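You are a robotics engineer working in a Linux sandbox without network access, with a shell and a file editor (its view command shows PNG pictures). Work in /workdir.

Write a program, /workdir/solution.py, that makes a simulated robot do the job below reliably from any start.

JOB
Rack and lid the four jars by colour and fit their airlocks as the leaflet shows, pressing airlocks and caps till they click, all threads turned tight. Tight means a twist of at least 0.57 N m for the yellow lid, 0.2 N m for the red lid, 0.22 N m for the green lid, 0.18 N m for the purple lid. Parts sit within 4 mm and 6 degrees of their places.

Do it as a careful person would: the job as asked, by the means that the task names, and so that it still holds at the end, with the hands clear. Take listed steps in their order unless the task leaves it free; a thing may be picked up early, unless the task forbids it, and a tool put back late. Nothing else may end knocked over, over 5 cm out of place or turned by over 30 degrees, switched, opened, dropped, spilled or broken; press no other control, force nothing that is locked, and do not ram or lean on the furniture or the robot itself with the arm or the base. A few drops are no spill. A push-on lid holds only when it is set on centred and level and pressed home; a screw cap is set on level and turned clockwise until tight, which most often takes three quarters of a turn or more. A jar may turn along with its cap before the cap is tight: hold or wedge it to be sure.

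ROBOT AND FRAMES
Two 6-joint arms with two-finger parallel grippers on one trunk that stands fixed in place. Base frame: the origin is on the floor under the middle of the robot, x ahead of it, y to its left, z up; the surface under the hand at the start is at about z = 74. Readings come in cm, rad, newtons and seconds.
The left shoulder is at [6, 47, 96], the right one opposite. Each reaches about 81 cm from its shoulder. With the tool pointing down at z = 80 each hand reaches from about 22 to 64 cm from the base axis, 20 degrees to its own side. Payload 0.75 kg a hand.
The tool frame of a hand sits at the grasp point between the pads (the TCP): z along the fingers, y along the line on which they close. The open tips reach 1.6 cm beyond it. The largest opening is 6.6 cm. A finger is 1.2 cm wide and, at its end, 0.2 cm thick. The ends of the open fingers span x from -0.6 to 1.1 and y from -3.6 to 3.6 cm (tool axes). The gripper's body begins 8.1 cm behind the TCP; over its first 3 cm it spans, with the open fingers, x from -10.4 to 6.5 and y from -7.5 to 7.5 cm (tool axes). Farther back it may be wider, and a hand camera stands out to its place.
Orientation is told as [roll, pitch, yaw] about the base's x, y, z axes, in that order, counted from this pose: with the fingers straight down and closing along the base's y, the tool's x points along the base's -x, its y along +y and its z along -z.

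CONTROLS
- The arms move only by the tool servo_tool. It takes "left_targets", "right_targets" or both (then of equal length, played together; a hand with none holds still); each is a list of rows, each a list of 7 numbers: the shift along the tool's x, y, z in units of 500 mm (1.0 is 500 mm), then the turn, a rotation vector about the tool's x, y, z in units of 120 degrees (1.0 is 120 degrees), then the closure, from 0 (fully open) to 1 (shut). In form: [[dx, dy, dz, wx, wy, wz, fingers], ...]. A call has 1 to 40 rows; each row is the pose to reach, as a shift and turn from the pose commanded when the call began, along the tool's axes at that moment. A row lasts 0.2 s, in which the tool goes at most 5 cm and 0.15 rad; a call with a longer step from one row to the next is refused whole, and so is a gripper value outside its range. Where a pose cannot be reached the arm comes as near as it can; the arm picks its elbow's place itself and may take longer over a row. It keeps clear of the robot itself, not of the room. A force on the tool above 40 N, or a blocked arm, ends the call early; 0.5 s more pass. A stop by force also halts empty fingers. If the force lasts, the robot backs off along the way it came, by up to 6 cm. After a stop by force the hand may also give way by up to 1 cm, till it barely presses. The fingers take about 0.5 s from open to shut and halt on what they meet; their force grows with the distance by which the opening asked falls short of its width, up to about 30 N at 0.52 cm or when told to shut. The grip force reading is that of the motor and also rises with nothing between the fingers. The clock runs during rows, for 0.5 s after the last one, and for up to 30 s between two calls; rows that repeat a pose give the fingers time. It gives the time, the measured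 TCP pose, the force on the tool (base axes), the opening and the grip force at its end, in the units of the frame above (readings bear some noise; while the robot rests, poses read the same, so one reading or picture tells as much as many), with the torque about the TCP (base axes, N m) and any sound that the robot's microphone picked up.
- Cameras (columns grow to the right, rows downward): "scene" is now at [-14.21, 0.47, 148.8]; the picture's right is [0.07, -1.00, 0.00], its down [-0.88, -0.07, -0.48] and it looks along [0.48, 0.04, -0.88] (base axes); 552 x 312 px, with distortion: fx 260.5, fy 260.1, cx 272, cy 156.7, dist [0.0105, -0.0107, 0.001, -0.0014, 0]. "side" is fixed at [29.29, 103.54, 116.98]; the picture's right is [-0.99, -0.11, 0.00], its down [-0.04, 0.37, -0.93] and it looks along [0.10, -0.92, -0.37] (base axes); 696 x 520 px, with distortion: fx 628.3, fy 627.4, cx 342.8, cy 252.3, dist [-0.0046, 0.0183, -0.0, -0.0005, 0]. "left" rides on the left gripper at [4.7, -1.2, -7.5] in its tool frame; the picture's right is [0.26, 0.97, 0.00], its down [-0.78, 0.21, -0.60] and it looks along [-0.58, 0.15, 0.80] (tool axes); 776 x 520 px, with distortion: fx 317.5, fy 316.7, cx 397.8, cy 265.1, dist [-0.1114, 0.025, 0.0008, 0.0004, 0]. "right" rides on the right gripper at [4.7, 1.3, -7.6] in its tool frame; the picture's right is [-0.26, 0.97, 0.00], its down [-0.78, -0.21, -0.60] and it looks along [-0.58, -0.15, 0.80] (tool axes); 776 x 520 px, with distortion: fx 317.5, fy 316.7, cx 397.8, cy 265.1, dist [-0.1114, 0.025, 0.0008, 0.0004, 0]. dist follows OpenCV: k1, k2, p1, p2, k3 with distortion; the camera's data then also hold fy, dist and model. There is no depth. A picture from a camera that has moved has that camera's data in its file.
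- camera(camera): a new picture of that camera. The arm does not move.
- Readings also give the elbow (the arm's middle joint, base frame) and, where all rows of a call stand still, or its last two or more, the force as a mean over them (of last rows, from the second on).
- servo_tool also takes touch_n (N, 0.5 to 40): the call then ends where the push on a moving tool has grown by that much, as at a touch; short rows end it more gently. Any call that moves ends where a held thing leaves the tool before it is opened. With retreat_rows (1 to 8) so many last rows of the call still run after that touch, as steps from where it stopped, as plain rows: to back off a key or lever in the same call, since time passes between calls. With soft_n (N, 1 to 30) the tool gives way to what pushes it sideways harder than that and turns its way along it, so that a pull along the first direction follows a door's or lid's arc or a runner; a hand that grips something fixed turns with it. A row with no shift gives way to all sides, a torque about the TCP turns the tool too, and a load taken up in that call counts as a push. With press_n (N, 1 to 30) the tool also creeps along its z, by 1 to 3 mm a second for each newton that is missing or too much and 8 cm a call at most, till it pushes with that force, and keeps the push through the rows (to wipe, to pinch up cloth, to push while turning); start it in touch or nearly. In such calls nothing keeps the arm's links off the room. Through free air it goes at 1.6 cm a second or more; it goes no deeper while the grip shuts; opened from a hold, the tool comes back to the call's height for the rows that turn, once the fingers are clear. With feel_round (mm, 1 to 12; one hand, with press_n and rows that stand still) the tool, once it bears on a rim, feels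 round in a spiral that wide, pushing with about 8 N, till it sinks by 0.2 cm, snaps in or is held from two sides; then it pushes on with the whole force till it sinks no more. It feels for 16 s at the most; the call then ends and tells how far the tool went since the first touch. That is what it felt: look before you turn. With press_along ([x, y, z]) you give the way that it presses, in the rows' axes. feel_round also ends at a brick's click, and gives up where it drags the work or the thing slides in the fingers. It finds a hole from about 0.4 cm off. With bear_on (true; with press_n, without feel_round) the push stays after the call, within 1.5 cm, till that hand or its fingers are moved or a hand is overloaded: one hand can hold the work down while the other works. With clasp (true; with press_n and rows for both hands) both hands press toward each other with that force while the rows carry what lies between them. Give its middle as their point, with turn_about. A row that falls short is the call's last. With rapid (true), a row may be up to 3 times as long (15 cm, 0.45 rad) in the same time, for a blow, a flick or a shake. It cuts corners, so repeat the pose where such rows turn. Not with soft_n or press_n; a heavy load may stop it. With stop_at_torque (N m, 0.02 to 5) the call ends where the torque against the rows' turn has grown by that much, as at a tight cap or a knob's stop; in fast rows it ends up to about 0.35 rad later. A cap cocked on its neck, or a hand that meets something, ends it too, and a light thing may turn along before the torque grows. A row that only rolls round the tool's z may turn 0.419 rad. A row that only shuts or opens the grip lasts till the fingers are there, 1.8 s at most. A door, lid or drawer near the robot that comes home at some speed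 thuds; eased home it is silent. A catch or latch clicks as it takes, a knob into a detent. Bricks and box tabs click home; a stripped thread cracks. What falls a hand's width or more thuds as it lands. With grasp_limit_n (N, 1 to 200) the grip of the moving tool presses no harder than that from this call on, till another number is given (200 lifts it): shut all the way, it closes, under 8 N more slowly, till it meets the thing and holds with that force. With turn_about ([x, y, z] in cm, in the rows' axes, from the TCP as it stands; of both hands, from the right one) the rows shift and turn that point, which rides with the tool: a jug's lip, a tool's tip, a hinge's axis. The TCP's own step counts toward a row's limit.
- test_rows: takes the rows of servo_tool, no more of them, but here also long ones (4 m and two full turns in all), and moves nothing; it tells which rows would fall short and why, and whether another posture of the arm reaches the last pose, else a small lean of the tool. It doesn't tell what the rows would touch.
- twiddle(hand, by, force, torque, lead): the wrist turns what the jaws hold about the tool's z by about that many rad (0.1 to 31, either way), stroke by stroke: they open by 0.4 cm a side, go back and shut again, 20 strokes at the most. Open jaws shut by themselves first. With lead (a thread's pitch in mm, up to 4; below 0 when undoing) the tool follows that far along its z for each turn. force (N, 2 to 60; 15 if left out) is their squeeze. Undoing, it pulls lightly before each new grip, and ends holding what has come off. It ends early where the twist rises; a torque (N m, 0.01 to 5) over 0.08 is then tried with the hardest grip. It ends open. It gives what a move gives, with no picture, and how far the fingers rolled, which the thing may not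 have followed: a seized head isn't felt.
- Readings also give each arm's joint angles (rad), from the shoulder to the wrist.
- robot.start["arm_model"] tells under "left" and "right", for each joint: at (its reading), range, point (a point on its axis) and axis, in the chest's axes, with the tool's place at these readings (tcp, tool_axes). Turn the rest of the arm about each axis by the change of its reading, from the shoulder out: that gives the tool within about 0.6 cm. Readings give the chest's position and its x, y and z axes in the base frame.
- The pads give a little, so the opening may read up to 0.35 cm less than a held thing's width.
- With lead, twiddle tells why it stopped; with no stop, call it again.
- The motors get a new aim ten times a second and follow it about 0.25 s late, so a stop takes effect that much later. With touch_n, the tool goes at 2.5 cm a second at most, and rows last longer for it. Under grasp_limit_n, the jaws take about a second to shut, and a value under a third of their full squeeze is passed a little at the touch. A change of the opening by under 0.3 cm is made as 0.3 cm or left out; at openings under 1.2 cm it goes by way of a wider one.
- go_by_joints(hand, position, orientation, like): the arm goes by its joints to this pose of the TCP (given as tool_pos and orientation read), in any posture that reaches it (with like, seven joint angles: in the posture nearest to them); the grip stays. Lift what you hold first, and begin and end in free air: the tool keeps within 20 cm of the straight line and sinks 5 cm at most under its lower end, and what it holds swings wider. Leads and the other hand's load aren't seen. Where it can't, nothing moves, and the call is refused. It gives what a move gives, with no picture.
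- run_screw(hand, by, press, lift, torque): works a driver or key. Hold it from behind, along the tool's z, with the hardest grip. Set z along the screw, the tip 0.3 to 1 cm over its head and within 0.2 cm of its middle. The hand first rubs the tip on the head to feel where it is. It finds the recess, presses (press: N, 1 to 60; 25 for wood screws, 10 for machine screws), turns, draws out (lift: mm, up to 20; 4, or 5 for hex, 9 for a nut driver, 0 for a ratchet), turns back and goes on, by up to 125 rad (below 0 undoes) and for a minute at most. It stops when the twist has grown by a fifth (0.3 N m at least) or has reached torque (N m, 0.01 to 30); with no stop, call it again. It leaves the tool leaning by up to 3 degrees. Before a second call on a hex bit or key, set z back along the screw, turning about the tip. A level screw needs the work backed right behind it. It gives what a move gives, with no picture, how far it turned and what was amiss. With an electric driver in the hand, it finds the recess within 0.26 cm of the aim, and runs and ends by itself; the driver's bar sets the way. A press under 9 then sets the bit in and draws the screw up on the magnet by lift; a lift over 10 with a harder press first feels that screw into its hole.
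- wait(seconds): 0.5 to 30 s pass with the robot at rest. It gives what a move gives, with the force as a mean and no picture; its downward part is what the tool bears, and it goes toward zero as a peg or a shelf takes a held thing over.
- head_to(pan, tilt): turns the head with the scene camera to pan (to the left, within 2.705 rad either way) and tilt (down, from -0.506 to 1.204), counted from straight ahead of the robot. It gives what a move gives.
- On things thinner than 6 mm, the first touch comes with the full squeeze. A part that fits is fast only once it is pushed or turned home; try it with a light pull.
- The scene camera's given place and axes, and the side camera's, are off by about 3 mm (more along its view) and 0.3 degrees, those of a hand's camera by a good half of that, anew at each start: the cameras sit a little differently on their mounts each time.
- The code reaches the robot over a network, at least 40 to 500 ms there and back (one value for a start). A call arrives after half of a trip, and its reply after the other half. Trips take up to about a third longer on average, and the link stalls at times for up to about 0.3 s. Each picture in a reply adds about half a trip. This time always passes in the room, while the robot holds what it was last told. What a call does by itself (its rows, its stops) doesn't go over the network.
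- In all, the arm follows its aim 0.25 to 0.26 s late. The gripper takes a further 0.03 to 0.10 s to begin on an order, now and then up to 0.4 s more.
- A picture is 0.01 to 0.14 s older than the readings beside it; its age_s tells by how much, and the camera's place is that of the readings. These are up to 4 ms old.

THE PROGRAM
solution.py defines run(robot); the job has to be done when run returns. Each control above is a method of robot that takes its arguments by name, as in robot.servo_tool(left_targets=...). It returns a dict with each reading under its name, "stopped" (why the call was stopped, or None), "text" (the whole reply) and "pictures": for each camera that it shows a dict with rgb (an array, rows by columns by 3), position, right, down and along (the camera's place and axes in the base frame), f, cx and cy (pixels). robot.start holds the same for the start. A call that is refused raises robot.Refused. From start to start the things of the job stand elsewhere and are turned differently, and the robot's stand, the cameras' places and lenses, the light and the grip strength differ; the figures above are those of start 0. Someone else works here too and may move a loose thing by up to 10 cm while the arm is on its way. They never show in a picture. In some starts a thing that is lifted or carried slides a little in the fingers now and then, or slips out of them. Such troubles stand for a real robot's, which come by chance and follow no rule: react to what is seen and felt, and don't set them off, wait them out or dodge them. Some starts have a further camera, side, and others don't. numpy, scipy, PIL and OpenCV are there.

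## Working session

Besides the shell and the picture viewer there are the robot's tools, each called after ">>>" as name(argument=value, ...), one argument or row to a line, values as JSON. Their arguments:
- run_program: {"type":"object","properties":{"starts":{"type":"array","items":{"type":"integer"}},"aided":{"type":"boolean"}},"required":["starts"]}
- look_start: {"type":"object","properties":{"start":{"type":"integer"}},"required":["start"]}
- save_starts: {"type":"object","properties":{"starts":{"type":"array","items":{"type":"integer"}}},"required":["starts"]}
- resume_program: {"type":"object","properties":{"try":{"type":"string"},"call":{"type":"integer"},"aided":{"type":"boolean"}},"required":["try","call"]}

Start 0 reads:
t: 0.0
left_tool_pos: [28.48, 5.82, 107.26]
left_orientation: [0.012, 0.005, 0.002]
left_ft_force: [0.2, 0.8, 0.0]
left_wrist_torque: [0.01, 0.0, 0.0]
left_grip_width: 6.59
left_finger_force: 0.0
left_joint angles: [1.072, 0.429, 0.0, 0.925, 0.0, 1.801, 1.072]
left_elbow: [14.6, 31.3, 120.81]
right_tool_pos: [37.41, -18.72, 101.23]
right_orientation: [-0.009, 0.009, 0.001]
right_ft_force: [-0.7, 0.0, -0.3]
right_wrist_torque: [0.03, -0.02, -0.03]
right_grip_width: 6.59
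right_finger_force: 0.1
right_joint angles: [0.733, 0.229, 0.0, 1.429, 0.0, 1.496, 0.731]
right_elbow: [15.39, -38.6, 123.89]
chest position: [0.0, 0.0, 96.0]
chest axes: [[1.0, 0.0004, 0.0], [-0.0004, 1.0, 0.0], [0.0, 0.0, 1.0]]
head pan, tilt: [0.073, 1.072]
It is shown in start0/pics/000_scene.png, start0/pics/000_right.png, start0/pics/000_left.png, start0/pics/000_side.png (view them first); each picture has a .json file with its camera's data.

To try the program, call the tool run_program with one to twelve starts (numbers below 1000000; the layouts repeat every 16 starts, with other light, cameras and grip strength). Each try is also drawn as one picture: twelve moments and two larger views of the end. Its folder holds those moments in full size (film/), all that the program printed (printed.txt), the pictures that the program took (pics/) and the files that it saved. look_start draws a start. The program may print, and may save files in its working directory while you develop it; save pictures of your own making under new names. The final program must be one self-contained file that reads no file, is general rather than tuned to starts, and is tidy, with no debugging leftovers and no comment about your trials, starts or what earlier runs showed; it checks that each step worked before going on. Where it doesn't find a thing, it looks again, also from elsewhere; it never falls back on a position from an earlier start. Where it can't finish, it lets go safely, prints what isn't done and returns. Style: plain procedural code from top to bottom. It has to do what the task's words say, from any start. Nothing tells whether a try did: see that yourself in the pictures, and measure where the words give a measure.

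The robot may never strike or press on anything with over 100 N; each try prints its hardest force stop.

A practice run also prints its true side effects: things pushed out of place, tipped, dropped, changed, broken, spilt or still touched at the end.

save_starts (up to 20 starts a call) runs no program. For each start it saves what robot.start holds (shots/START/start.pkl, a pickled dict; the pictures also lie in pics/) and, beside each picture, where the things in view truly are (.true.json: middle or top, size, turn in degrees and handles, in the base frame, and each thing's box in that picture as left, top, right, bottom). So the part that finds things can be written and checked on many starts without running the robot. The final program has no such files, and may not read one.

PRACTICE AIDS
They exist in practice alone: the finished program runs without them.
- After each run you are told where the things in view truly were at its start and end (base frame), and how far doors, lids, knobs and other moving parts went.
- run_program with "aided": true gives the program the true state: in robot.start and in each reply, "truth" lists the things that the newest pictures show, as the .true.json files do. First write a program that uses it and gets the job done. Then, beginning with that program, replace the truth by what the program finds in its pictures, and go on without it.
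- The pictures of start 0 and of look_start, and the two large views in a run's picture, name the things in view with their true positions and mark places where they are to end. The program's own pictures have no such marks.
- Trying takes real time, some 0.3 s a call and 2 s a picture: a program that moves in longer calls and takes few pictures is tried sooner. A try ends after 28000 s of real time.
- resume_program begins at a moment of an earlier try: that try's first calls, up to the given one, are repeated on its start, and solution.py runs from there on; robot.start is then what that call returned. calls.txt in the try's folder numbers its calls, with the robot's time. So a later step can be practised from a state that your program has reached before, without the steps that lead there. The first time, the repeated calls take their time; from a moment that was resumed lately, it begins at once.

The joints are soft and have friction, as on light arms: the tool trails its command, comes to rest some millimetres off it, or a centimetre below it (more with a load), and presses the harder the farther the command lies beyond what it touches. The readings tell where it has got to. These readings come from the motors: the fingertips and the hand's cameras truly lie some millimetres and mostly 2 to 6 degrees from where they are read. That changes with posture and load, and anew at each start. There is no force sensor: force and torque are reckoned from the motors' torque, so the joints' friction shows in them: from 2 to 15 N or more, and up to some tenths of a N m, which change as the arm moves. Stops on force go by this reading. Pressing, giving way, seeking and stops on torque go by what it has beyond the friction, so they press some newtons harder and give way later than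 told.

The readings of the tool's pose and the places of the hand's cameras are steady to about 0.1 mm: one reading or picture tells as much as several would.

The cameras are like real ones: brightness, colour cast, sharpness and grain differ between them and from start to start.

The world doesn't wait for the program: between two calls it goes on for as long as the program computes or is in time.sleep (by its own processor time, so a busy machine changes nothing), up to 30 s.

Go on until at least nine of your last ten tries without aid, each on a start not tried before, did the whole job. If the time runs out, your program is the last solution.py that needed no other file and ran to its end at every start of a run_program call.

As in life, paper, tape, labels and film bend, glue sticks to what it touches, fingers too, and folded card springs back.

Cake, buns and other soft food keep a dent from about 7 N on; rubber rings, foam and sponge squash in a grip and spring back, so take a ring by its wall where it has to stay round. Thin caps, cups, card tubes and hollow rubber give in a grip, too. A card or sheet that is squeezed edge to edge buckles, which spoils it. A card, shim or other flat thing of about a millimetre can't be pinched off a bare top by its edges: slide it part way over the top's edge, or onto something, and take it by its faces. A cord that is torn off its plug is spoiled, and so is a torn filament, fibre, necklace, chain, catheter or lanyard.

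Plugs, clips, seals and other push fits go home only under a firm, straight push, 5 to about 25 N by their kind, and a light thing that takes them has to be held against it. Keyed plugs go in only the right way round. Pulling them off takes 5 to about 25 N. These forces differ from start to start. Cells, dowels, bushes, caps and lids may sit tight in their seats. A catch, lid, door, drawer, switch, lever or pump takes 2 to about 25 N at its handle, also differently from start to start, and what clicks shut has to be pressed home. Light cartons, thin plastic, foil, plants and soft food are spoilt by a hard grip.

```bash
cd /workdir; ls -laR . | head -60; cat start0/pics/*.json; nproc; free -g; python3 -c "import cv2, scipy, numpy; print(cv2.__version__, scipy.__version__, numpy.__version__)"; pip list 2>/dev/null
```

```text
.:
total 16
drwxr-xr-x  4 agent agent 4096 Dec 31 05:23 .
drwxr-xr-x 22 root  root  4096 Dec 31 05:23 ..
drwxr-xr-x  2 agent agent 4096 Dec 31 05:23 pics
drwxr-xr-x  3 agent agent 4096 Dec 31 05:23 start0

./pics:
total 8
drwxr-xr-x 2 agent agent 4096 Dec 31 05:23 .
drwxr-xr-x 4 agent agent 4096 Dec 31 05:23 ..

./start0:
total 12
drwxr-xr-x 3 agent agent 4096 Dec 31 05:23 .
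drwxr-xr-x 4 agent agent 4096 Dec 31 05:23 ..
drwxr-xr-x 2 agent agent 4096 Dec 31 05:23 pics

./start0/pics:
total 1876
drwxr-xr-x 2 agent agent   4096 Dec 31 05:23 .
drwxr-xr-x 3 agent agent   4096 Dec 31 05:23 ..
-rw-r--r-- 1 agent agent    269 Jan  1  1970 000_left.json
-rw-r--r-- 1 agent agent 600131 Jan  1  1970 000_left.png
-rw-r--r-- 1 agent agent    276 Jan  1  1970 000_right.json
-rw-r--r-- 1 agent agent 431857 Jan  1  1970 000_right.png
-rw-r--r-- 1 agent agent    270 Jan  1  1970 000_scene.json
-rw-r--r-- 1 agent agent 270259 Jan  1  1970 000_scene.png
-rw-r--r-- 1 agent agent    273 Jan  1  1970 000_side.json
-rw-r--r-- 1 agent agent 587214 Jan  1  1970 000_side.png
{"position": [23.81, 4.39, 114.82], "right": [-0.2588, 0.9658, 0.0125], "down": [0.7776, 0.2006, 0.5959], "along": [0.573, 0.164, -0.803], "f": 317.5, "cx": 397.8, "cy": 265.1, "fy": 316.7, "dist": [-0.1114, 0.025, 0.0008, 0.0004, 0], "model": "radial", "age_s": 0.119}{"position": [32.83, -17.49, 108.76], "right": [0.2532, 0.9674, -0.0113], "down": [0.7808, -0.1974, 0.5928], "along": [0.5712, -0.1589, -0.8054], "f": 317.5, "cx": 397.8, "cy": 265.1, "fy": 316.7, "dist": [-0.1114, 0.025, 0.0008, 0.0004, 0], "model": "radial", "age_s": 0.111}{"position": [-14.21, 0.47, 148.8], "right": [0.074, -0.9973, 0.0], "down": [-0.8753, -0.065, -0.4792], "along": [0.4779, 0.0355, -0.8777], "f": 260.5, "cx": 272.0, "cy": 156.7, "fy": 260.1, "dist": [0.0105, -0.0107, 0.001, -0.0014, 0], "model": "radial", "age_s": 0.12}{"position": [29.29, 103.54, 116.98], "right": [-0.9942, -0.1079, 0.0], "down": [-0.0404, 0.372, -0.9274], "along": [0.1001, -0.922, -0.3741], "f": 628.3, "cx": 342.8, "cy": 252.3, "fy": 627.4, "dist": [-0.0046, 0.0183, -0.0, -0.0005, 0], "model": "radial", "age_s": 0.116}2
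               total        used        free      shared  buff/cache   available
Mem:               3           0           3           0           0           3
Swap:              0           0           0
4.12.0 1.16.1 2.3.5
```

View /workdir/start0/pics/000_scene.png

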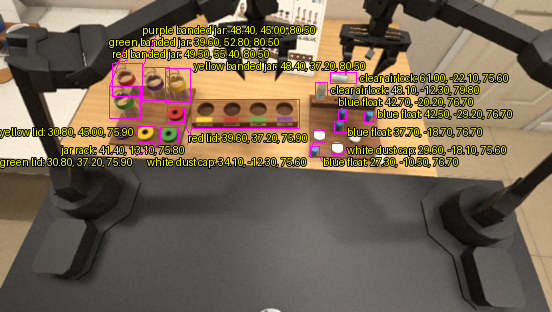

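View /workdir/start0/pics/000_right.png

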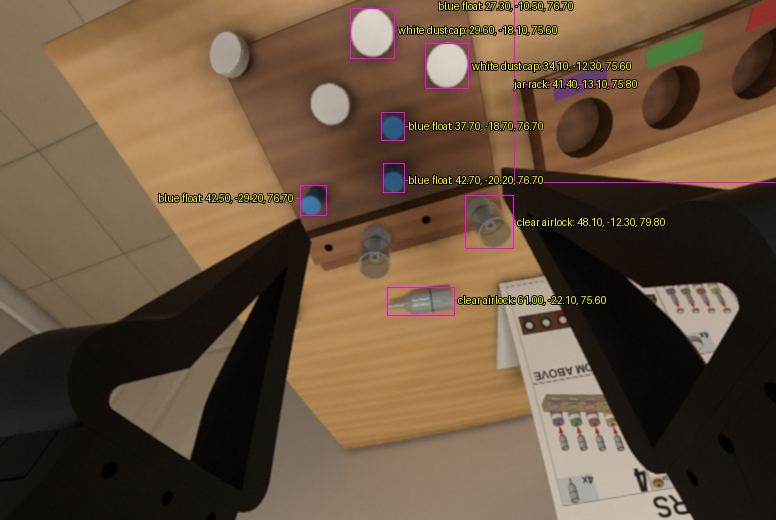

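View /workdir/start0/pics/000_left.png

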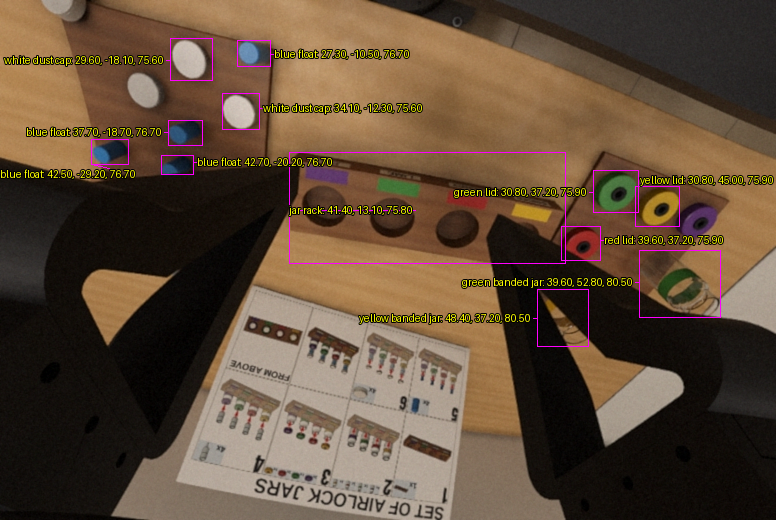

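View /workdir/start0/pics/000_side.png

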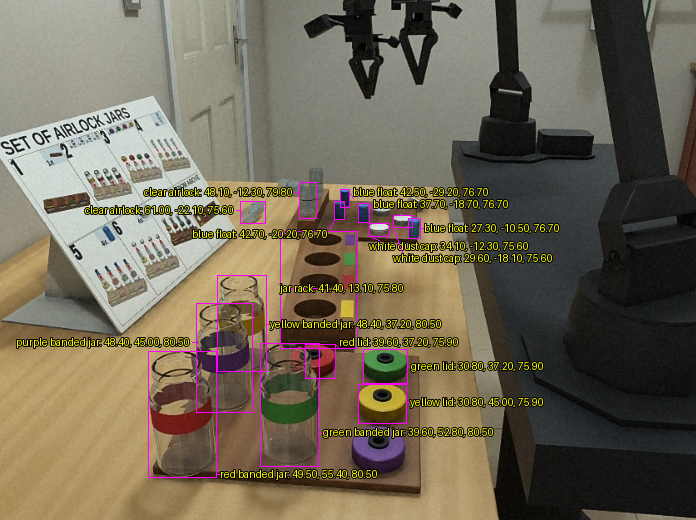

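>>> save_starts(
  starts=[0,1,2,3,4,5,6,7,8,9,10,11,12,13,14,15],
)

```text
shots/0: start.pkl, pics/000_scene.true.json, pics/000_right.true.json, pics/000_left.true.json, pics/000_side.true.json
shots/1: start.pkl, pics/000_scene.true.json, pics/000_right.true.json, pics/000_left.true.json, pics/000_side.true.json
shots/2: start.pkl, pics/000_scene.true.json, pics/000_right.true.json, pics/000_left.true.json, pics/000_side.true.json
shots/3: start.pkl, pics/000_scene.true.json, pics/000_right.true.json, pics/000_left.true.json, pics/000_side.true.json
shots/4: start.pkl, pics/000_scene.true.json, pics/000_right.true.json, pics/000_left.true.json, pics/000_side.true.json
shots/5: start.pkl, pics/000_scene.true.json, pics/000_right.true.json, pics/000_left.true.json, pics/000_side.true.json
shots/6: start.pkl, pics/000_scene.true.json, pics/000_right.true.json, pics/000_left.true.json, pics/000_side.true.json
shots/7: start.pkl, pics/000_scene.true.json, pics/000_right.true.json, pics/000_left.true.json, pics/000_side.true.json
shots/8: start.pkl, pics/000_scene.true.json, pics/000_right.true.json, pics/000_left.true.json, pics/000_side.true.json
shots/9: start.pkl, pics/000_scene.true.json, pics/000_right.true.json, pics/000_left.true.json, pics/000_side.true.json
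shots/10: start.pkl, pics/000_scene.true.json, pics/000_right.true.json, pics/000_left.true.json, pics/000_side.true.json
shots/11: start.pkl, pics/000_scene.true.json, pics/000_right.true.json, pics/000_left.true.json, pics/000_side.true.json
shots/12: start.pkl, pics/000_scene.true.json, pics/000_right.true.json, pics/000_left.true.json, pics/000_side.true.json
shots/13: start.pkl, pics/000_scene.true.json, pics/000_right.true.json, pics/000_left.true.json, pics/000_side.true.json
shots/14: start.pkl, pics/000_scene.true.json, pics/000_right.true.json, pics/000_left.true.json, pics/000_side.true.json
shots/15: start.pkl, pics/000_scene.true.json, pics/000_right.true.json, pics/000_left.true.json, pics/000_side.true.json
```

```bash
cd /workdir; ls -R shots/0; cat shots/0/pics/000_scene.true.json; echo; python3 -c "
import pickle, numpy as np
s=pickle.load(open('shots/0/start.pkl','rb'))
for k,v in s.items():
    if k=='pictures':
        for c,p in v.items():
            print(c,{a:(b if a!='rgb' else b.shape) for a,b in p.items()})
    else: print(k,':',v)
"
```

```text
shots/0:
pics
start.pkl

shots/0/pics:
000_left.json
000_left.png
000_left.true.json
000_right.json
000_right.png
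000_right.true.json
000_scene.json
000_scene.png
000_scene.true.json
000_side.json
000_side.png
000_side.true.json
{"time_s": 0.0, "things": [{"name": "jar rack", "centre": [41.4, 13.1, 75.8], "size": [36.0, 10.0, 3.6], "yaw": -85.0, "tilt": 0, "foot_top_z": [74.0, 77.6], "box": [191, 99, 299, 128]}, {"name": "yellow banded jar", "centre": [48.4, 37.2, 80.5], "size": [5.6, 5.6, 11.0], "yaw": -90.0, "tilt": 0, "foot_top_z": [75.0, 86.0], "box": [165, 68, 190, 102]}, {"name": "blue float", "centre": [42.7, -20.2, 76.7], "size": [2.2, 2.2, 3.4], "yaw": 79.0, "tilt": 0, "foot_top_z": [75.0, 78.4], "box": [338, 109, 346, 120]}, {"name": "red banded jar", "centre": [49.5, 55.4, 80.5], "size": [5.6, 5.6, 11.0], "yaw": -96.0, "tilt": 0, "foot_top_z": [75.0, 86.0], "box": [112, 63, 142, 96]}, {"name": "blue float", "centre": [37.7, -18.7, 76.7], "size": [2.2, 2.2, 3.4], "yaw": -24.0, "tilt": 0, "foot_top_z": [75.0, 78.4], "box": [334, 121, 343, 132]}, {"name": "green banded jar", "centre": [39.6, 52.8, 80.5], "size": [5.6, 5.6, 11.0], "yaw": -90.0, "tilt": 0, "foot_top_z": [75.0, 86.0], "box": [109, 86, 140, 118]}, {"name": "blue float", "centre": [27.3, -10.5, 76.7], "size": [2.2, 2.2, 3.4], "yaw": 173.0, "tilt": 0, "foot_top_z": [75.0, 78.4], "box": [310, 146, 319, 157]}, {"name": "purple banded jar", "centre": [48.4, 45.0, 80.5], "size": [5.6, 5.6, 11.0], "yaw": -90.0, "tilt": 0, "foot_top_z": [75.0, 86.0], "box": [142, 67, 169, 100]}, {"name": "blue float", "centre": [42.5, -29.2, 76.7], "size": [2.2, 2.2, 3.4], "yaw": -116.0, "tilt": 0, "foot_top_z": [75.0, 78.4], "box": [364, 111, 373, 122]}, {"name": "yellow lid", "centre": [30.8, 45.0, 75.9], "size": [5.3, 5.2, 1.9], "yaw": -90.0, "tilt": 0, "foot_top_z": [75.0, 76.9], "box": [137, 126, 155, 142]}, {"name": "clear airlock",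 "centre": [48.1, -12.3, 79.8], "size": [3.2, 3.2, 9.0], "yaw": -90.0, "tilt": 0, "foot_top_z": [75.3, 84.3], "box": [315, 82, 327, 101]}, {"name": "white dust cap", "centre": [34.1, -12.3, 75.6], "size": [3.8, 3.8, 1.2], "yaw": -90.0, "tilt": 0, "foot_top_z": [75.0, 76.2], "box": [313, 130, 325, 142]}, {"name": "red lid", "centre": [39.6, 37.2, 75.9], "size": [5.3, 5.2, 1.9], "yaw": -90.0, "tilt": 0, "foot_top_z": [75.0, 76.9], "box": [167, 107, 184, 122]}, {"name": "clear airlock", "centre": [61.0, -22.1, 75.6], "size": [3.2, 3.2, 9.0], "yaw": 172.0, "tilt": 90, "foot_top_z": [73.7, 77.5], "box": [330, 72, 356, 83]}, {"name": "white dust cap", "centre": [29.6, -18.1, 75.6], "size": [3.8, 3.8, 1.2], "yaw": -90.0, "tilt": 0, "foot_top_z": [75.0, 76.2], "box": [331, 143, 343, 154]}, {"name": "green lid", "centre": [30.8, 37.2, 75.9], "size": [5.3, 5.2, 1.9], "yaw": -90.0, "tilt": 0, "foot_top_z": [75.0, 76.9], "box": [160, 127, 178, 143]}]}
stopped : None
text : t: 0.0
left_tool_pos: [28.48, 5.82, 107.26]
left_orientation: [0.012, 0.005, 0.002]
left_ft_force: [0.2, 0.8, 0.0]
left_wrist_torque: [0.01, 0.0, 0.0]
left_grip_width: 6.59
left_finger_force: 0.0
left_joint angles: [1.072, 0.429, 0.0, 0.925, 0.0, 1.801, 1.072]
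left_elbow: [14.6, 31.3, 120.81]
right_tool_pos: [37.41, -18.72, 101.23]
right_orientation: [-0.009, 0.009, 0.001]
right_ft_force: [-0.7, 0.0, -0.3]
right_wrist_torque: [0.03, -0.02, -0.03]
right_grip_width: 6.59
right_finger_force: 0.1
right_joint angles: [0.733, 0.229, 0.0, 1.429, 0.0, 1.496, 0.731]
right_elbow: [15.39, -38.6, 123.89]
chest position: [0.0, 0.0, 96.0]
chest axes: [[1.0, 0.0004, 0.0], [-0.0004, 1.0, 0.0], [0.0, 0.0, 1.0]]
head pan, tilt: [0.073, 1.072]
t : 0.0
left_tool_pos : [28.48, 5.82, 107.26]
left_orientation : [0.012, 0.005, 0.002]
left_ft_force : [0.2, 0.8, 0.0]
left_wrist_torque : [0.01, 0.0, 0.0]
left_grip_width : 6.59
left_finger_force : 0.0
left_joint angles : [1.072, 0.429, 0.0, 0.925, 0.0, 1.801, 1.072]
left_elbow : [14.6, 31.3, 120.81]
right_tool_pos : [37.41, -18.72, 101.23]
right_orientation : [-0.009, 0.009, 0.001]
right_ft_force : [-0.7, 0.0, -0.3]
right_wrist_torque : [0.03, -0.02, -0.03]
right_grip_width : 6.59
right_finger_force : 0.1
right_joint angles : [0.733, 0.229, 0.0, 1.429, 0.0, 1.496, 0.731]
right_elbow : [15.39, -38.6, 123.89]
chest position : [0.0, 0.0, 96.0]
chest axes : [[1.0, 0.0004, 0.0], [-0.0004, 1.0, 0.0], [0.0, 0.0, 1.0]]
head pan, tilt : [0.073, 1.072]
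scene {'position': array([-14.21,   0.47, 148.8 ]), 'right': array([ 0.074 , -0.9973,  0.    ]), 'down': array([-0.8753, -0.065 , -0.4792]), 'along': array([ 0.4779,  0.0355, -0.8777]), 'f': 260.5, 'cx': 272.0, 'cy': 156.7, 'fy': 260.1, 'dist': array([ 0.0105, -0.0107,  0.001 , -0.0014,  0.    ]), 'model': 'radial', 'age_s': 0.12, 'rgb': (312, 552, 3)}
right {'position': array([ 32.83, -17.49, 108.76]), 'right': array([ 0.2532,  0.9674, -0.0113]), 'down': array([ 0.7808, -0.1974,  0.5928]), 'along': array([ 0.5712, -0.1589, -0.8054]), 'f': 317.5, 'cx': 397.8, 'cy': 265.1, 'fy': 316.7, 'dist': array([-0.1114,  0.025 ,  0.0008,  0.0004,  0.    ]), 'model': 'radial', 'age_s': 0.111, 'rgb': (520, 776, 3)}
left {'position': array([ 23.81,   4.39, 114.82]), 'right': array([-0.2588,  0.9658,  0.0125]), 'down': array([0.7776, 0.2006, 0.5959]), 'along': array([ 0.573,  0.164, -0.803]), 'f': 317.5, 'cx': 397.8, 'cy': 265.1, 'fy': 316.7, 'dist': array([-0.1114,  0.025 ,  0.0008,  0.0004,  0.    ]), 'model': 'radial', 'age_s': 0.119, 'rgb': (520, 776, 3)}
side {'position': array([ 29.29, 103.54, 116.98]), 'right': array([-0.9942, -0.1079,  0.    ]), 'down': array([-0.0404,  0.372 , -0.9274]), 'along': array([ 0.1001, -0.922 , -0.3741]), 'f': 628.3, 'cx': 342.8, 'cy': 252.3, 'fy': 627.4, 'dist': array([-0.0046,  0.0183, -0.    , -0.0005,  0.    ]), 'model': 'radial', 'age_s': 0.116, 'rgb': (520, 696, 3)}
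arm_model : {'left': {'at': [1.07163, 0.4297, 0.0, 0.9245, -0.0007, 1.80118, 1.07181], 'range': [[-3.05433, 3.05433], [-1.81514, 1.22173], [0.0, 0.0], [0.03491, 3.10669], [-3.05433, 3.05433], [-1.8326, 2.19911], [-3.05433, 3.05433]], 'point': [[6.0, 47.0, -4.81], [6.0, 47.0, 0.0], [6.0, 47.0, 0.0], [14.57, 31.27, 24.79], [23.92, 14.12, 29.09], [28.6, 5.55, 31.24], [28.53, 5.68, 20.77]], 'axis': [[0.0, 0.0, -1.0], [0.878, 0.4786, 0.0], [0.0, 0.0, 0.0], [0.878, 0.4786, 0.0], [-0.4674, 0.8575, -0.215], [0.8779, 0.4788, 0.0007], [0.006, -0.0123, 0.9999]], 'slides': [False, False, False, False, False, False, False], 'tcp': [28.48, 5.8, 11.27], 'tool_axes': [[-1.0, -0.0011, 0.0052], [-0.0011, 0.9999, 0.0123], [-0.0052, 0.0123, -0.9999]]}, 'right': {'at': [0.73304, 0.22934, 0.0, 1.43012, -0.0007, 1.49557, 0.73129], 'range': [[-3.05433, 3.05433], [-1.81514, 1.22173], [0.0, 0.0], [0.03491, 3.10669], [-3.05433, 3.05433], [-1.8326, 2.19911], [-3.05433, 3.05433]], 'point': [[6.0, -47.0, -4.8], [6.0, -47.0, 0.0], [6.0, -47.0, 0.0], [15.38, -38.56, 27.86], [30.18, -25.23, 26.09], [37.58, -18.56, 25.21], [37.48, -18.66, 14.73]], 'axis': [[0.0, 0.0, 1.0], [-0.6692, 0.7431, 0.0], [0.0, 0.0, 0.0], [-0.6692, 0.7431, 0.0], [0.7402, 0.6666, -0.0885], [-0.6692, 0.743, -0.0007], [-0.0094, -0.0095, -0.9999]], 'slides': [False, False, False, False, False, False, False], 'tcp': [37.4, -18.75, 5.23], 'tool_axes': [[-1.0, -0.0011, 0.0087], [-0.0012, 1.0, -0.0094], [-0.0087, -0.0095, -0.9999]]}}
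```

```bash
cd /workdir; cat > lst.py <<'E'
import json,glob,sys,pickle
for s in map(int,sys.argv[1:]):
    T={}
    for f in glob.glob(f'shots/{s}/pics/*.true.json'):
        for t in json.load(open(f))['things']:
            T[(t['name'],tuple(t['centre']))]=t
    st=pickle.load(open(f'shots/{s}/start.pkl','rb'))
    print('== start',s,list(st['pictures']),st['left_tool_pos'],st['right_tool_pos'],st['chest position'],st['chest axes'][0],st['head pan, tilt'],st['arm_model']['left']['point'][1], st['pictures']['scene']['position'],[ (c,p['f'],p['rgb'].shape) for c,p in st['pictures'].items()])
    for k in sorted(T):
        t=T[k]; print('  ',t['name'],t['centre'],t['size'],t['yaw'],t['tilt'],t['foot_top_z'],{a:b for a,b in t.items() if a not in('name','centre','size','yaw','tilt','foot_top_z','box')} or '')
E
python3 lst.py 0 1 2 3 4 5 6 7
```

```text
== start 0 ['scene', 'right', 'left', 'side'] [28.48, 5.82, 107.26] [37.41, -18.72, 101.23] [0.0, 0.0, 96.0] [1.0, 0.0004, 0.0] [0.073, 1.072] [6.0, 47.0, 0.0] [-14.21   0.47 148.8 ] [('scene', 260.5, (312, 552, 3)), ('right', 317.5, (520, 776, 3)), ('left', 317.5, (520, 776, 3)), ('side', 628.3, (520, 696, 3))]
   blue float [27.3, -10.5, 76.7] [2.2, 2.2, 3.4] 173.0 0 [75.0, 78.4] 
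   blue float [37.7, -18.7, 76.7] [2.2, 2.2, 3.4] -24.0 0 [75.0, 78.4] 
   blue float [42.5, -29.2, 76.7] [2.2, 2.2, 3.4] -116.0 0 [75.0, 78.4] 
   blue float [42.7, -20.2, 76.7] [2.2, 2.2, 3.4] 79.0 0 [75.0, 78.4] 
   clear airlock [48.1, -12.3, 79.8] [3.2, 3.2, 9.0] -90.0 0 [75.3, 84.3] 
   clear airlock [61.0, -22.1, 75.6] [3.2, 3.2, 9.0] 172.0 90 [73.7, 77.5] 
   green banded jar [39.6, 52.8, 80.5] [5.6, 5.6, 11.0] -90.0 0 [75.0, 86.0] 
   green lid [30.8, 37.2, 75.9] [5.3, 5.2, 1.9] -90.0 0 [75.0, 76.9] 
   jar rack [41.4, 13.1, 75.8] [36.0, 10.0, 3.6] -85.0 0 [74.0, 77.6] 
   purple banded jar [48.4, 45.0, 80.5] [5.6, 5.6, 11.0] -90.0 0 [75.0, 86.0] 
   red banded jar [49.5, 55.4, 80.5] [5.6, 5.6, 11.0] -96.0 0 [75.0, 86.0] 
   red lid [39.6, 37.2, 75.9] [5.3, 5.2, 1.9] -90.0 0 [75.0, 76.9] 
   white dust cap [29.6, -18.1, 75.6] [3.8, 3.8, 1.2] -90.0 0 [75.0, 76.2] 
   white dust cap [34.1, -12.3, 75.6] [3.8, 3.8, 1.2] -90.0 0 [75.0, 76.2] 
   yellow banded jar [48.4, 37.2, 80.5] [5.6, 5.6, 11.0] -90.0 0 [75.0, 86.0] 
   yellow lid [30.8, 45.0, 75.9] [5.3, 5.2, 1.9] -90.0 0 [75.0, 76.9] 
== start 1 ['scene', 'right', 'left', 'side'] [34.84, 5.99, 99.52] [35.22, -34.89, 100.82] [0.01, -0.01, 96.01] [1.0, 0.0, 0.0] [0.11, 1.073] [6.0, 47.0, 0.0] [-14.25   0.72 148.78] [('scene', 218.5, (312, 552, 3)), ('right', 317.5, (520, 776, 3)), ('left', 317.5, (520, 776, 3)), ('side', 645.9, (520, 696, 3))]
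   blue float [38.8, -26.6, 76.7] [2.2, 2.2, 3.4] 90.0 0 [75.0, 78.4] 
   blue float [42.7, -39.2, 76.7] [2.2, 2.2, 3.4] -23.0 0 [75.0, 78.4] 
   blue float [43.1, -28.5, 76.7] [2.2, 2.2, 3.4] -56.0 0 [75.0, 78.4] 
   blue float [46.9, -35.7, 76.7] [2.2, 2.2, 3.4] -72.0 0 [75.0, 78.4] 
   clear airlock [53.1, -28.1, 79.8] [3.2, 3.2, 9.0] -90.0 0 [75.3, 84.3] 
   clear airlock [53.1, -22.3, 79.8] [3.2, 3.2, 9.0] -90.0 0 [75.3, 84.3] 
   green banded jar [43.5, 44.1, 80.5] [5.6, 5.6, 11.0] -107.0 0 [75.0, 86.0] 
   green lid [35.8, 27.2, 75.9] [5.3, 5.2, 1.9] -90.0 0 [75.0, 76.9] 
   jar rack [49.1, 3.3, 75.8] [36.0, 10.0, 3.6] -91.0 0 [74.0, 77.6] 
   purple banded jar [65.8, 37.5, 76.7] [5.6, 5.6, 11.0] -92.0 90 [73.0, 80.5] 
   red banded jar [52.2, 46.3, 80.5] [5.6, 5.6, 11.0] 17.0 0 [75.0, 86.0] 
   red lid [44.6, 27.2, 75.9] [5.3, 5.2, 1.9] -90.0 0 [75.0, 76.9] 
   white dust cap [31.1, -28.7, 75.4] [3.8, 3.8, 1.2] -160.0 28 [73.7, 77.1] 
   white dust cap [39.7, -20.6, 75.6] [3.8, 3.8, 1.2] 127.0 0 [75.0, 76.2] 
   yellow banded jar [53.4, 27.2, 80.5] [5.6, 5.6, 11.0] -90.0 0 [75.0, 86.0] 
   yellow lid [41.2, 35.5, 75.9] [5.3, 5.2, 1.9] -25.0 0 [75.0, 76.9] 
== start 2 ['scene', 'right', 'left', 'side'] [34.38, 8.48, 100.05] [36.93, -32.6, 106.71] [0.01, 0.02, 95.99] [1.0, 0.0, 0.0] [-0.091, 0.944] [6.0, 47.0, 0.0] [-13.43  -0.67 149.67] [('scene', 215.4, (312, 552, 3)), ('right', 317.5, (520, 776, 3)), ('left', 317.5, (520, 776, 3)), ('side', 705.2, (520, 696, 3))]
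   blue float [38.8, -28.6, 76.7] [2.2, 2.2, 3.4] 44.0 0 [75.0, 78.4] 
   blue float [46.3, -21.9, 76.7] [2.2, 2.2, 3.4] 114.0 0 [75.0, 78.4] 
   blue float [53.2, -22.6, 76.7] [2.2, 2.2, 3.4] -91.0 0 [75.0, 78.4] 
   blue float [56.4, -39.0, 75.7] [2.2, 2.2, 3.4] 124.0 0 [74.0, 77.4] 
   clear airlock [58.1, -17.3, 79.8] [3.2, 3.2, 9.0] -90.0 0 [75.3, 84.3] 
   clear airlock [62.3, -23.5, 76.6] [3.2, 3.2, 9.0] 176.0 90 [75.0, 78.2] 
   green banded jar [48.1, 48.9, 80.5] [5.6, 5.6, 11.0] -87.0 0 [75.0, 86.0] 
   green lid [40.3, 32.8, 75.9] [5.3, 5.2, 1.9] -87.0 0 [75.0, 76.9] 
   jar rack [50.4, 6.6, 75.8] [36.0, 10.0, 3.6] -96.0 0 [74.0, 77.6] 
   purple banded jar [59.9, 44.1, 80.5] [5.6, 5.6, 11.0] -26.0 0 [75.0, 86.0] 
   red banded jar [62.5, 56.0, 79.5] [5.6, 5.6, 11.0] 50.0 0 [74.0, 85.0] 
   red lid [49.1, 33.3, 75.9] [5.3, 5.2, 1.9] -87.0 0 [75.0, 76.9] 
   white dust cap [39.6, -23.1, 75.6] [3.8, 3.8, 1.2] -90.0 0 [75.0, 76.2] 
   white dust cap [44.1, -17.3, 75.6] [3.8, 3.8, 1.2] -90.0 0 [75.0, 76.2] 
   yellow banded jar [57.9, 33.9, 80.5] [5.6, 5.6, 11.0] -87.0 0 [75.0, 86.0] 
   yellow lid [39.0, 42.9, 75.9] [5.3, 5.2, 1.9] 20.0 0 [75.0, 76.9] 
== start 3 ['scene', 'right', 'left', 'side'] [35.25, 3.44, 101.12] [33.49, -25.1, 105.87] [0.0, -0.02, 96.0] [1.0, 0.0004, 0.0] [-0.052, 0.819] [6.0, 47.0, 0.0] [-12.74  -0.41 150.64] [('scene', 220.8, (312, 552, 3)), ('right', 317.5, (520, 776, 3)), ('left', 317.5, (520, 776, 3)), ('side', 594.9, (520, 696, 3))]
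   blue float [39.0, -27.5, 76.7] [2.2, 2.2, 3.4] 158.0 0 [75.0, 78.4] 
   blue float [46.8, -24.1, 76.7] [2.2, 2.2, 3.4] 39.0 0 [75.0, 78.4] 
   blue float [48.6, -34.9, 76.7] [2.2, 2.2, 3.4] -92.0 0 [75.0, 78.4] 
   blue float [52.6, -45.1, 75.1] [2.2, 2.2, 3.4] -179.0 89 [73.7, 76.4] 
   clear airlock [53.1, -28.1, 79.8] [3.2, 3.2, 9.0] -90.0 0 [75.3, 84.3] 
   clear airlock [53.1, -22.3, 79.8] [3.2, 3.2, 9.0] -90.0 0 [75.3, 84.3] 
   green banded jar [43.8, 44.1, 80.5] [5.6, 5.6, 11.0] -140.0 0 [75.0, 86.0] 
   green lid [35.4, 28.0, 75.9] [5.3, 5.2, 1.9] -92.0 0 [75.0, 76.9] 
   jar rack [47.4, 2.8, 75.8] [36.0, 10.0, 3.6] -87.0 0 [74.0, 77.6] 
   purple banded jar [53.2, 35.2, 80.5] [5.6, 5.6, 11.0] -92.0 0 [75.0, 86.0] 
   red banded jar [61.4, 45.0, 79.5] [5.6, 5.6, 11.0] 164.0 0 [74.0, 85.0] 
   red lid [44.0, 33.1, 75.9] [5.3, 5.2, 1.9] 70.0 0 [75.0, 76.9] 
   white dust cap [30.9, -25.4, 75.3] [3.8, 3.8, 1.2] 47.0 25 [73.6, 77.0] 
   white dust cap [39.1, -22.3, 75.6] [3.8, 3.8, 1.2] -90.0 0 [75.0, 76.2] 
   yellow banded jar [53.0, 27.4, 80.5] [5.6, 5.6, 11.0] -92.0 0 [75.0, 86.0] 
   yellow lid [34.1, 35.6, 75.9] [5.3, 5.2, 1.9] -101.0 0 [75.0, 76.9] 
== start 4 ['scene', 'right', 'left', 'side'] [35.36, 1.36, 95.97] [37.56, -32.91, 102.14] [-0.01, 0.0, 95.99] [1.0, 0.0, 0.0] [-0.141, 0.922] [6.0, 47.0, 0.0] [-13.34  -1.04 149.85] [('scene', 227.9, (312, 552, 3)), ('right', 317.5, (520, 776, 3)), ('left', 317.5, (520, 776, 3)), ('side', 607.7, (520, 696, 3))]
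   blue float [40.9, -27.8, 76.7] [2.2, 2.2, 3.4] -24.0 0 [75.0, 78.4] 
   blue float [45.1, -22.3, 76.7] [2.2, 2.2, 3.4] -90.0 0 [75.0, 78.4] 
   blue float [47.8, -29.8, 76.7] [2.2, 2.2, 3.4] -169.0 0 [75.0, 78.4] 
   blue float [48.0, -39.1, 76.7] [2.2, 2.2, 3.4] 178.0 0 [75.0, 78.4] 
   clear airlock [53.1, -22.3, 79.8] [3.2, 3.2, 9.0] -90.0 0 [75.3, 84.3] 
   clear airlock [66.2, -29.8, 75.6] [3.2, 3.2, 9.0] 179.0 90 [73.6, 77.6] 
   green banded jar [44.0, 43.0, 80.5] [5.6, 5.6, 11.0] -90.0 0 [75.0, 86.0] 
   green lid [35.2, 27.4, 75.9] [5.3, 5.2, 1.9] -90.0 0 [75.0, 76.9] 
   jar rack [48.0, 3.2, 75.8] [36.0, 10.0, 3.6] -85.0 0 [74.0, 77.6] 
   purple banded jar [52.8, 35.2, 80.5] [5.6, 5.6, 11.0] -90.0 0 [75.0, 86.0] 
   red banded jar [60.2, 44.3, 79.7] [5.6, 5.6, 11.0] 80.0 6 [73.9, 85.5] 
   red lid [43.3, 33.4, 75.9] [5.3, 5.2, 1.9] 93.0 0 [75.0, 76.9] 
   white dust cap [34.6, -28.1, 75.6] [3.8, 3.8, 1.2] -90.0 0 [75.0, 76.2] 
   white dust cap [39.1, -22.3, 75.6] [3.8, 3.8, 1.2] -90.0 0 [75.0, 76.2] 
   yellow banded jar [52.8, 27.4, 80.5] [5.6, 5.6, 11.0] -90.0 0 [75.0, 86.0] 
   yellow lid [35.2, 35.2, 75.9] [5.3, 5.2, 1.9] -90.0 0 [75.0, 76.9] 
== start 5 ['scene', 'right', 'left', 'side'] [26.92, 10.79, 107.33] [31.45, -16.32, 107.98] [-0.0, 0.0, 96.0] [1.0, 0.0004, 0.0] [0.393, 0.867] [6.0, 47.0, 0.0] [-13.56   2.94 150.25] [('scene', 255.8, (312, 552, 3)), ('right', 317.5, (520, 776, 3)), ('left', 317.5, (520, 776, 3)), ('side', 604.3, (520, 696, 3))]
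   blue float [40.3, -13.8, 76.7] [2.2, 2.2, 3.4] -130.0 0 [75.0, 78.4] 
   blue float [45.1, -24.7, 76.7] [2.2, 2.2, 3.4] -90.0 0 [75.0, 78.4] 
   blue float [47.0, -5.6, 76.7] [2.2, 2.2, 3.4] 136.0 0 [75.0, 78.4] 
   blue float [48.7, -19.1, 76.7] [2.2, 2.2, 3.4] 39.0 0 [75.0, 78.4] 
   clear airlock [53.1, -13.1, 79.8] [3.2, 3.2, 9.0] -90.0 0 [75.3, 84.3] 
   clear airlock [53.1, -7.3, 79.8] [3.2, 3.2, 9.0] -90.0 0 [75.3, 84.3] 
   green banded jar [41.6, 70.5, 76.7] [5.6, 5.6, 11.0] 179.0 90 [72.8, 80.7] 
   green lid [35.8, 42.2, 75.9] [5.3, 5.2, 1.9] -90.0 0 [75.0, 76.9] 
   jar rack [48.0, 17.1, 75.8] [36.0, 10.0, 3.6] -89.0 0 [74.0, 77.6] 
   purple banded jar [53.7, 52.0, 80.5] [5.6, 5.6, 11.0] 22.0 0 [75.0, 86.0] 
   red banded jar [61.3, 62.4, 79.5] [5.6, 5.6, 11.0] -82.0 0 [74.0, 85.0] 
   red lid [43.5, 43.2, 75.9] [5.3, 5.2, 1.9] -8.0 0 [75.0, 76.9] 
   white dust cap [32.5, -13.1, 75.6] [3.8, 3.8, 1.2] -61.0 0 [75.0, 76.2] 
   white dust cap [39.1, -7.3, 75.6] [3.8, 3.8, 1.2] -90.0 0 [75.0, 76.2] 
   yellow banded jar [53.4, 42.2, 80.5] [5.6, 5.6, 11.0] -90.0 0 [75.0, 86.0] 
   yellow lid [32.5, 50.6, 75.9] [5.3, 5.2, 1.9] 165.0 0 [75.0, 76.9] 
== start 6 ['scene', 'right', 'left', 'side'] [28.78, -3.08, 95.87] [30.79, -34.34, 103.95] [0.02, -0.0, 96.01] [1.0, 0.0, 0.0] [-0.03, 0.929] [6.0, 47.0, 0.0] [-13.31  -0.22 149.79] [('scene', 256.4, (312, 552, 3)), ('right', 317.5, (520, 776, 3)), ('left', 317.5, (520, 776, 3)), ('side', 603.1, (520, 696, 3))]
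   blue float [29.7, -36.4, 75.1] [2.2, 2.2, 3.4] -91.0 89 [73.5, 76.6] 
   blue float [36.6, -34.0, 76.7] [2.2, 2.2, 3.4] 176.0 0 [75.0, 78.4] 
   blue float [45.5, -41.5, 76.7] [2.2, 2.2, 3.4] -60.0 0 [75.0, 78.4] 
   blue float [45.7, -26.0, 76.7] [2.2, 2.2, 3.4] 67.0 0 [75.0, 78.4] 
   clear airlock [53.1, -33.1, 79.8] [3.2, 3.2, 9.0] -90.0 0 [75.3, 84.3] 
   clear airlock [53.1, -27.3, 79.8] [3.2, 3.2, 9.0] -90.0 0 [75.3, 84.3] 
   green banded jar [44.6, 37.8, 80.5] [5.6, 5.6, 11.0] -90.0 0 [75.0, 86.0] 
   green lid [35.8, 22.2, 75.9] [5.3, 5.2, 1.9] -90.0 0 [75.0, 76.9] 
   jar rack [45.9, -2.5, 75.8] [36.0, 10.0, 3.6] -89.0 0 [74.0, 77.6] 
   purple banded jar [53.4, 30.0, 80.5] [5.6, 5.6, 11.0] -90.0 0 [75.0, 86.0] 
   red banded jar [52.8, 40.6, 80.5] [5.6, 5.6, 11.0] 173.0 0 [75.0, 86.0] 
   red lid [44.6, 22.2, 75.9] [5.3, 5.2, 1.9] -90.0 0 [75.0, 76.9] 
   white dust cap [31.8, -29.7, 75.6] [3.8, 3.8, 1.2] 7.0 0 [75.0, 76.2] 
   white dust cap [39.1, -27.3, 75.6] [3.8, 3.8, 1.2] -90.0 0 [75.0, 76.2] 
   yellow banded jar [53.4, 22.2, 80.5] [5.6, 5.6, 11.0] -90.0 0 [75.0, 86.0] 
   yellow lid [32.5, 30.5, 75.9] [5.3, 5.2, 1.9] -53.0 0 [75.0, 76.9] 
== start 7 ['scene', 'right', 'left', 'side'] [35.1, 4.63, 96.09] [36.53, -31.5, 104.13] [0.01, 0.02, 95.99] [1.0, 0.0, 0.0] [0.059, 0.846] [6.0, 47.0, 0.0] [-12.88   0.46 150.42] [('scene', 267.3, (312, 552, 3)), ('right', 317.5, (520, 776, 3)), ('left', 317.5, (520, 776, 3)), ('side', 705.2, (520, 696, 3))]
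   blue float [39.4, -42.5, 76.7] [2.2, 2.2, 3.4] -44.0 0 [75.0, 78.4] 
   blue float [44.8, -28.4, 76.7] [2.2, 2.2, 3.4] -8.0 0 [75.0, 78.4] 
   blue float [45.1, -22.3, 76.7] [2.2, 2.2, 3.4] -90.0 0 [75.0, 78.4] 
   blue float [59.3, -31.3, 75.1] [2.2, 2.2, 3.4] -90.0 90 [73.5, 76.6] 
   clear airlock [53.1, -28.1, 79.8] [3.2, 3.2, 9.0] -90.0 0 [75.3, 84.3] 
   clear airlock [53.1, -22.3, 79.8] [3.2, 3.2, 9.0] -90.0 0 [75.3, 84.3] 
   green banded jar [44.6, 42.8, 80.5] [5.6, 5.6, 11.0] -90.0 0 [75.0, 86.0] 
   green lid [35.8, 27.2, 75.9] [5.3, 5.2, 1.9] -90.0 0 [75.0, 76.9] 
   jar rack [48.7, 2.8, 75.8] [36.0, 10.0, 3.6] -91.0 0 [74.0, 77.6] 
   purple banded jar [53.4, 35.0, 80.5] [5.6, 5.6, 11.0] -90.0 0 [75.0, 86.0] 
   red banded jar [66.8, 40.7, 76.8] [5.6, 5.6, 11.0] 89.0 90 [73.3, 80.3] 
   red lid [44.6, 27.2, 75.9] [5.3, 5.2, 1.9] -90.0 0 [75.0, 76.9] 
   white dust cap [32.3, -30.7, 75.6] [3.8, 3.8, 1.2] 61.0 0 [75.0, 76.2] 
   white dust cap [37.2, -23.5, 75.6] [3.8, 3.8, 1.2] -61.0 0 [75.0, 76.2] 
   yellow banded jar [53.4, 27.2, 80.5] [5.6, 5.6, 11.0] -90.0 0 [75.0, 86.0] 
   yellow lid [35.8, 35.0, 75.9] [5.3, 5.2, 1.9] -90.0 0 [75.0, 76.9] 
```

```bash
cd /workdir; mkdir -p v; python3 -c "
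from PIL import Image
for part in range(2):
  W=Image.new('RGB',(1600,1600))
  for i in range(8):
    im=Image.open(f'shots/{part*8+i}/pics/000_scene.png'); 
    im=im.resize((800,int(800*im.size[1]/im.size[0])),Image.LANCZOS).crop((0,0,800,400))
    W.paste(im,((i%2)*800,(i//2)*400))
  W.save(f'v/scenes{part}.png')
"
```

```text
(no output)
```

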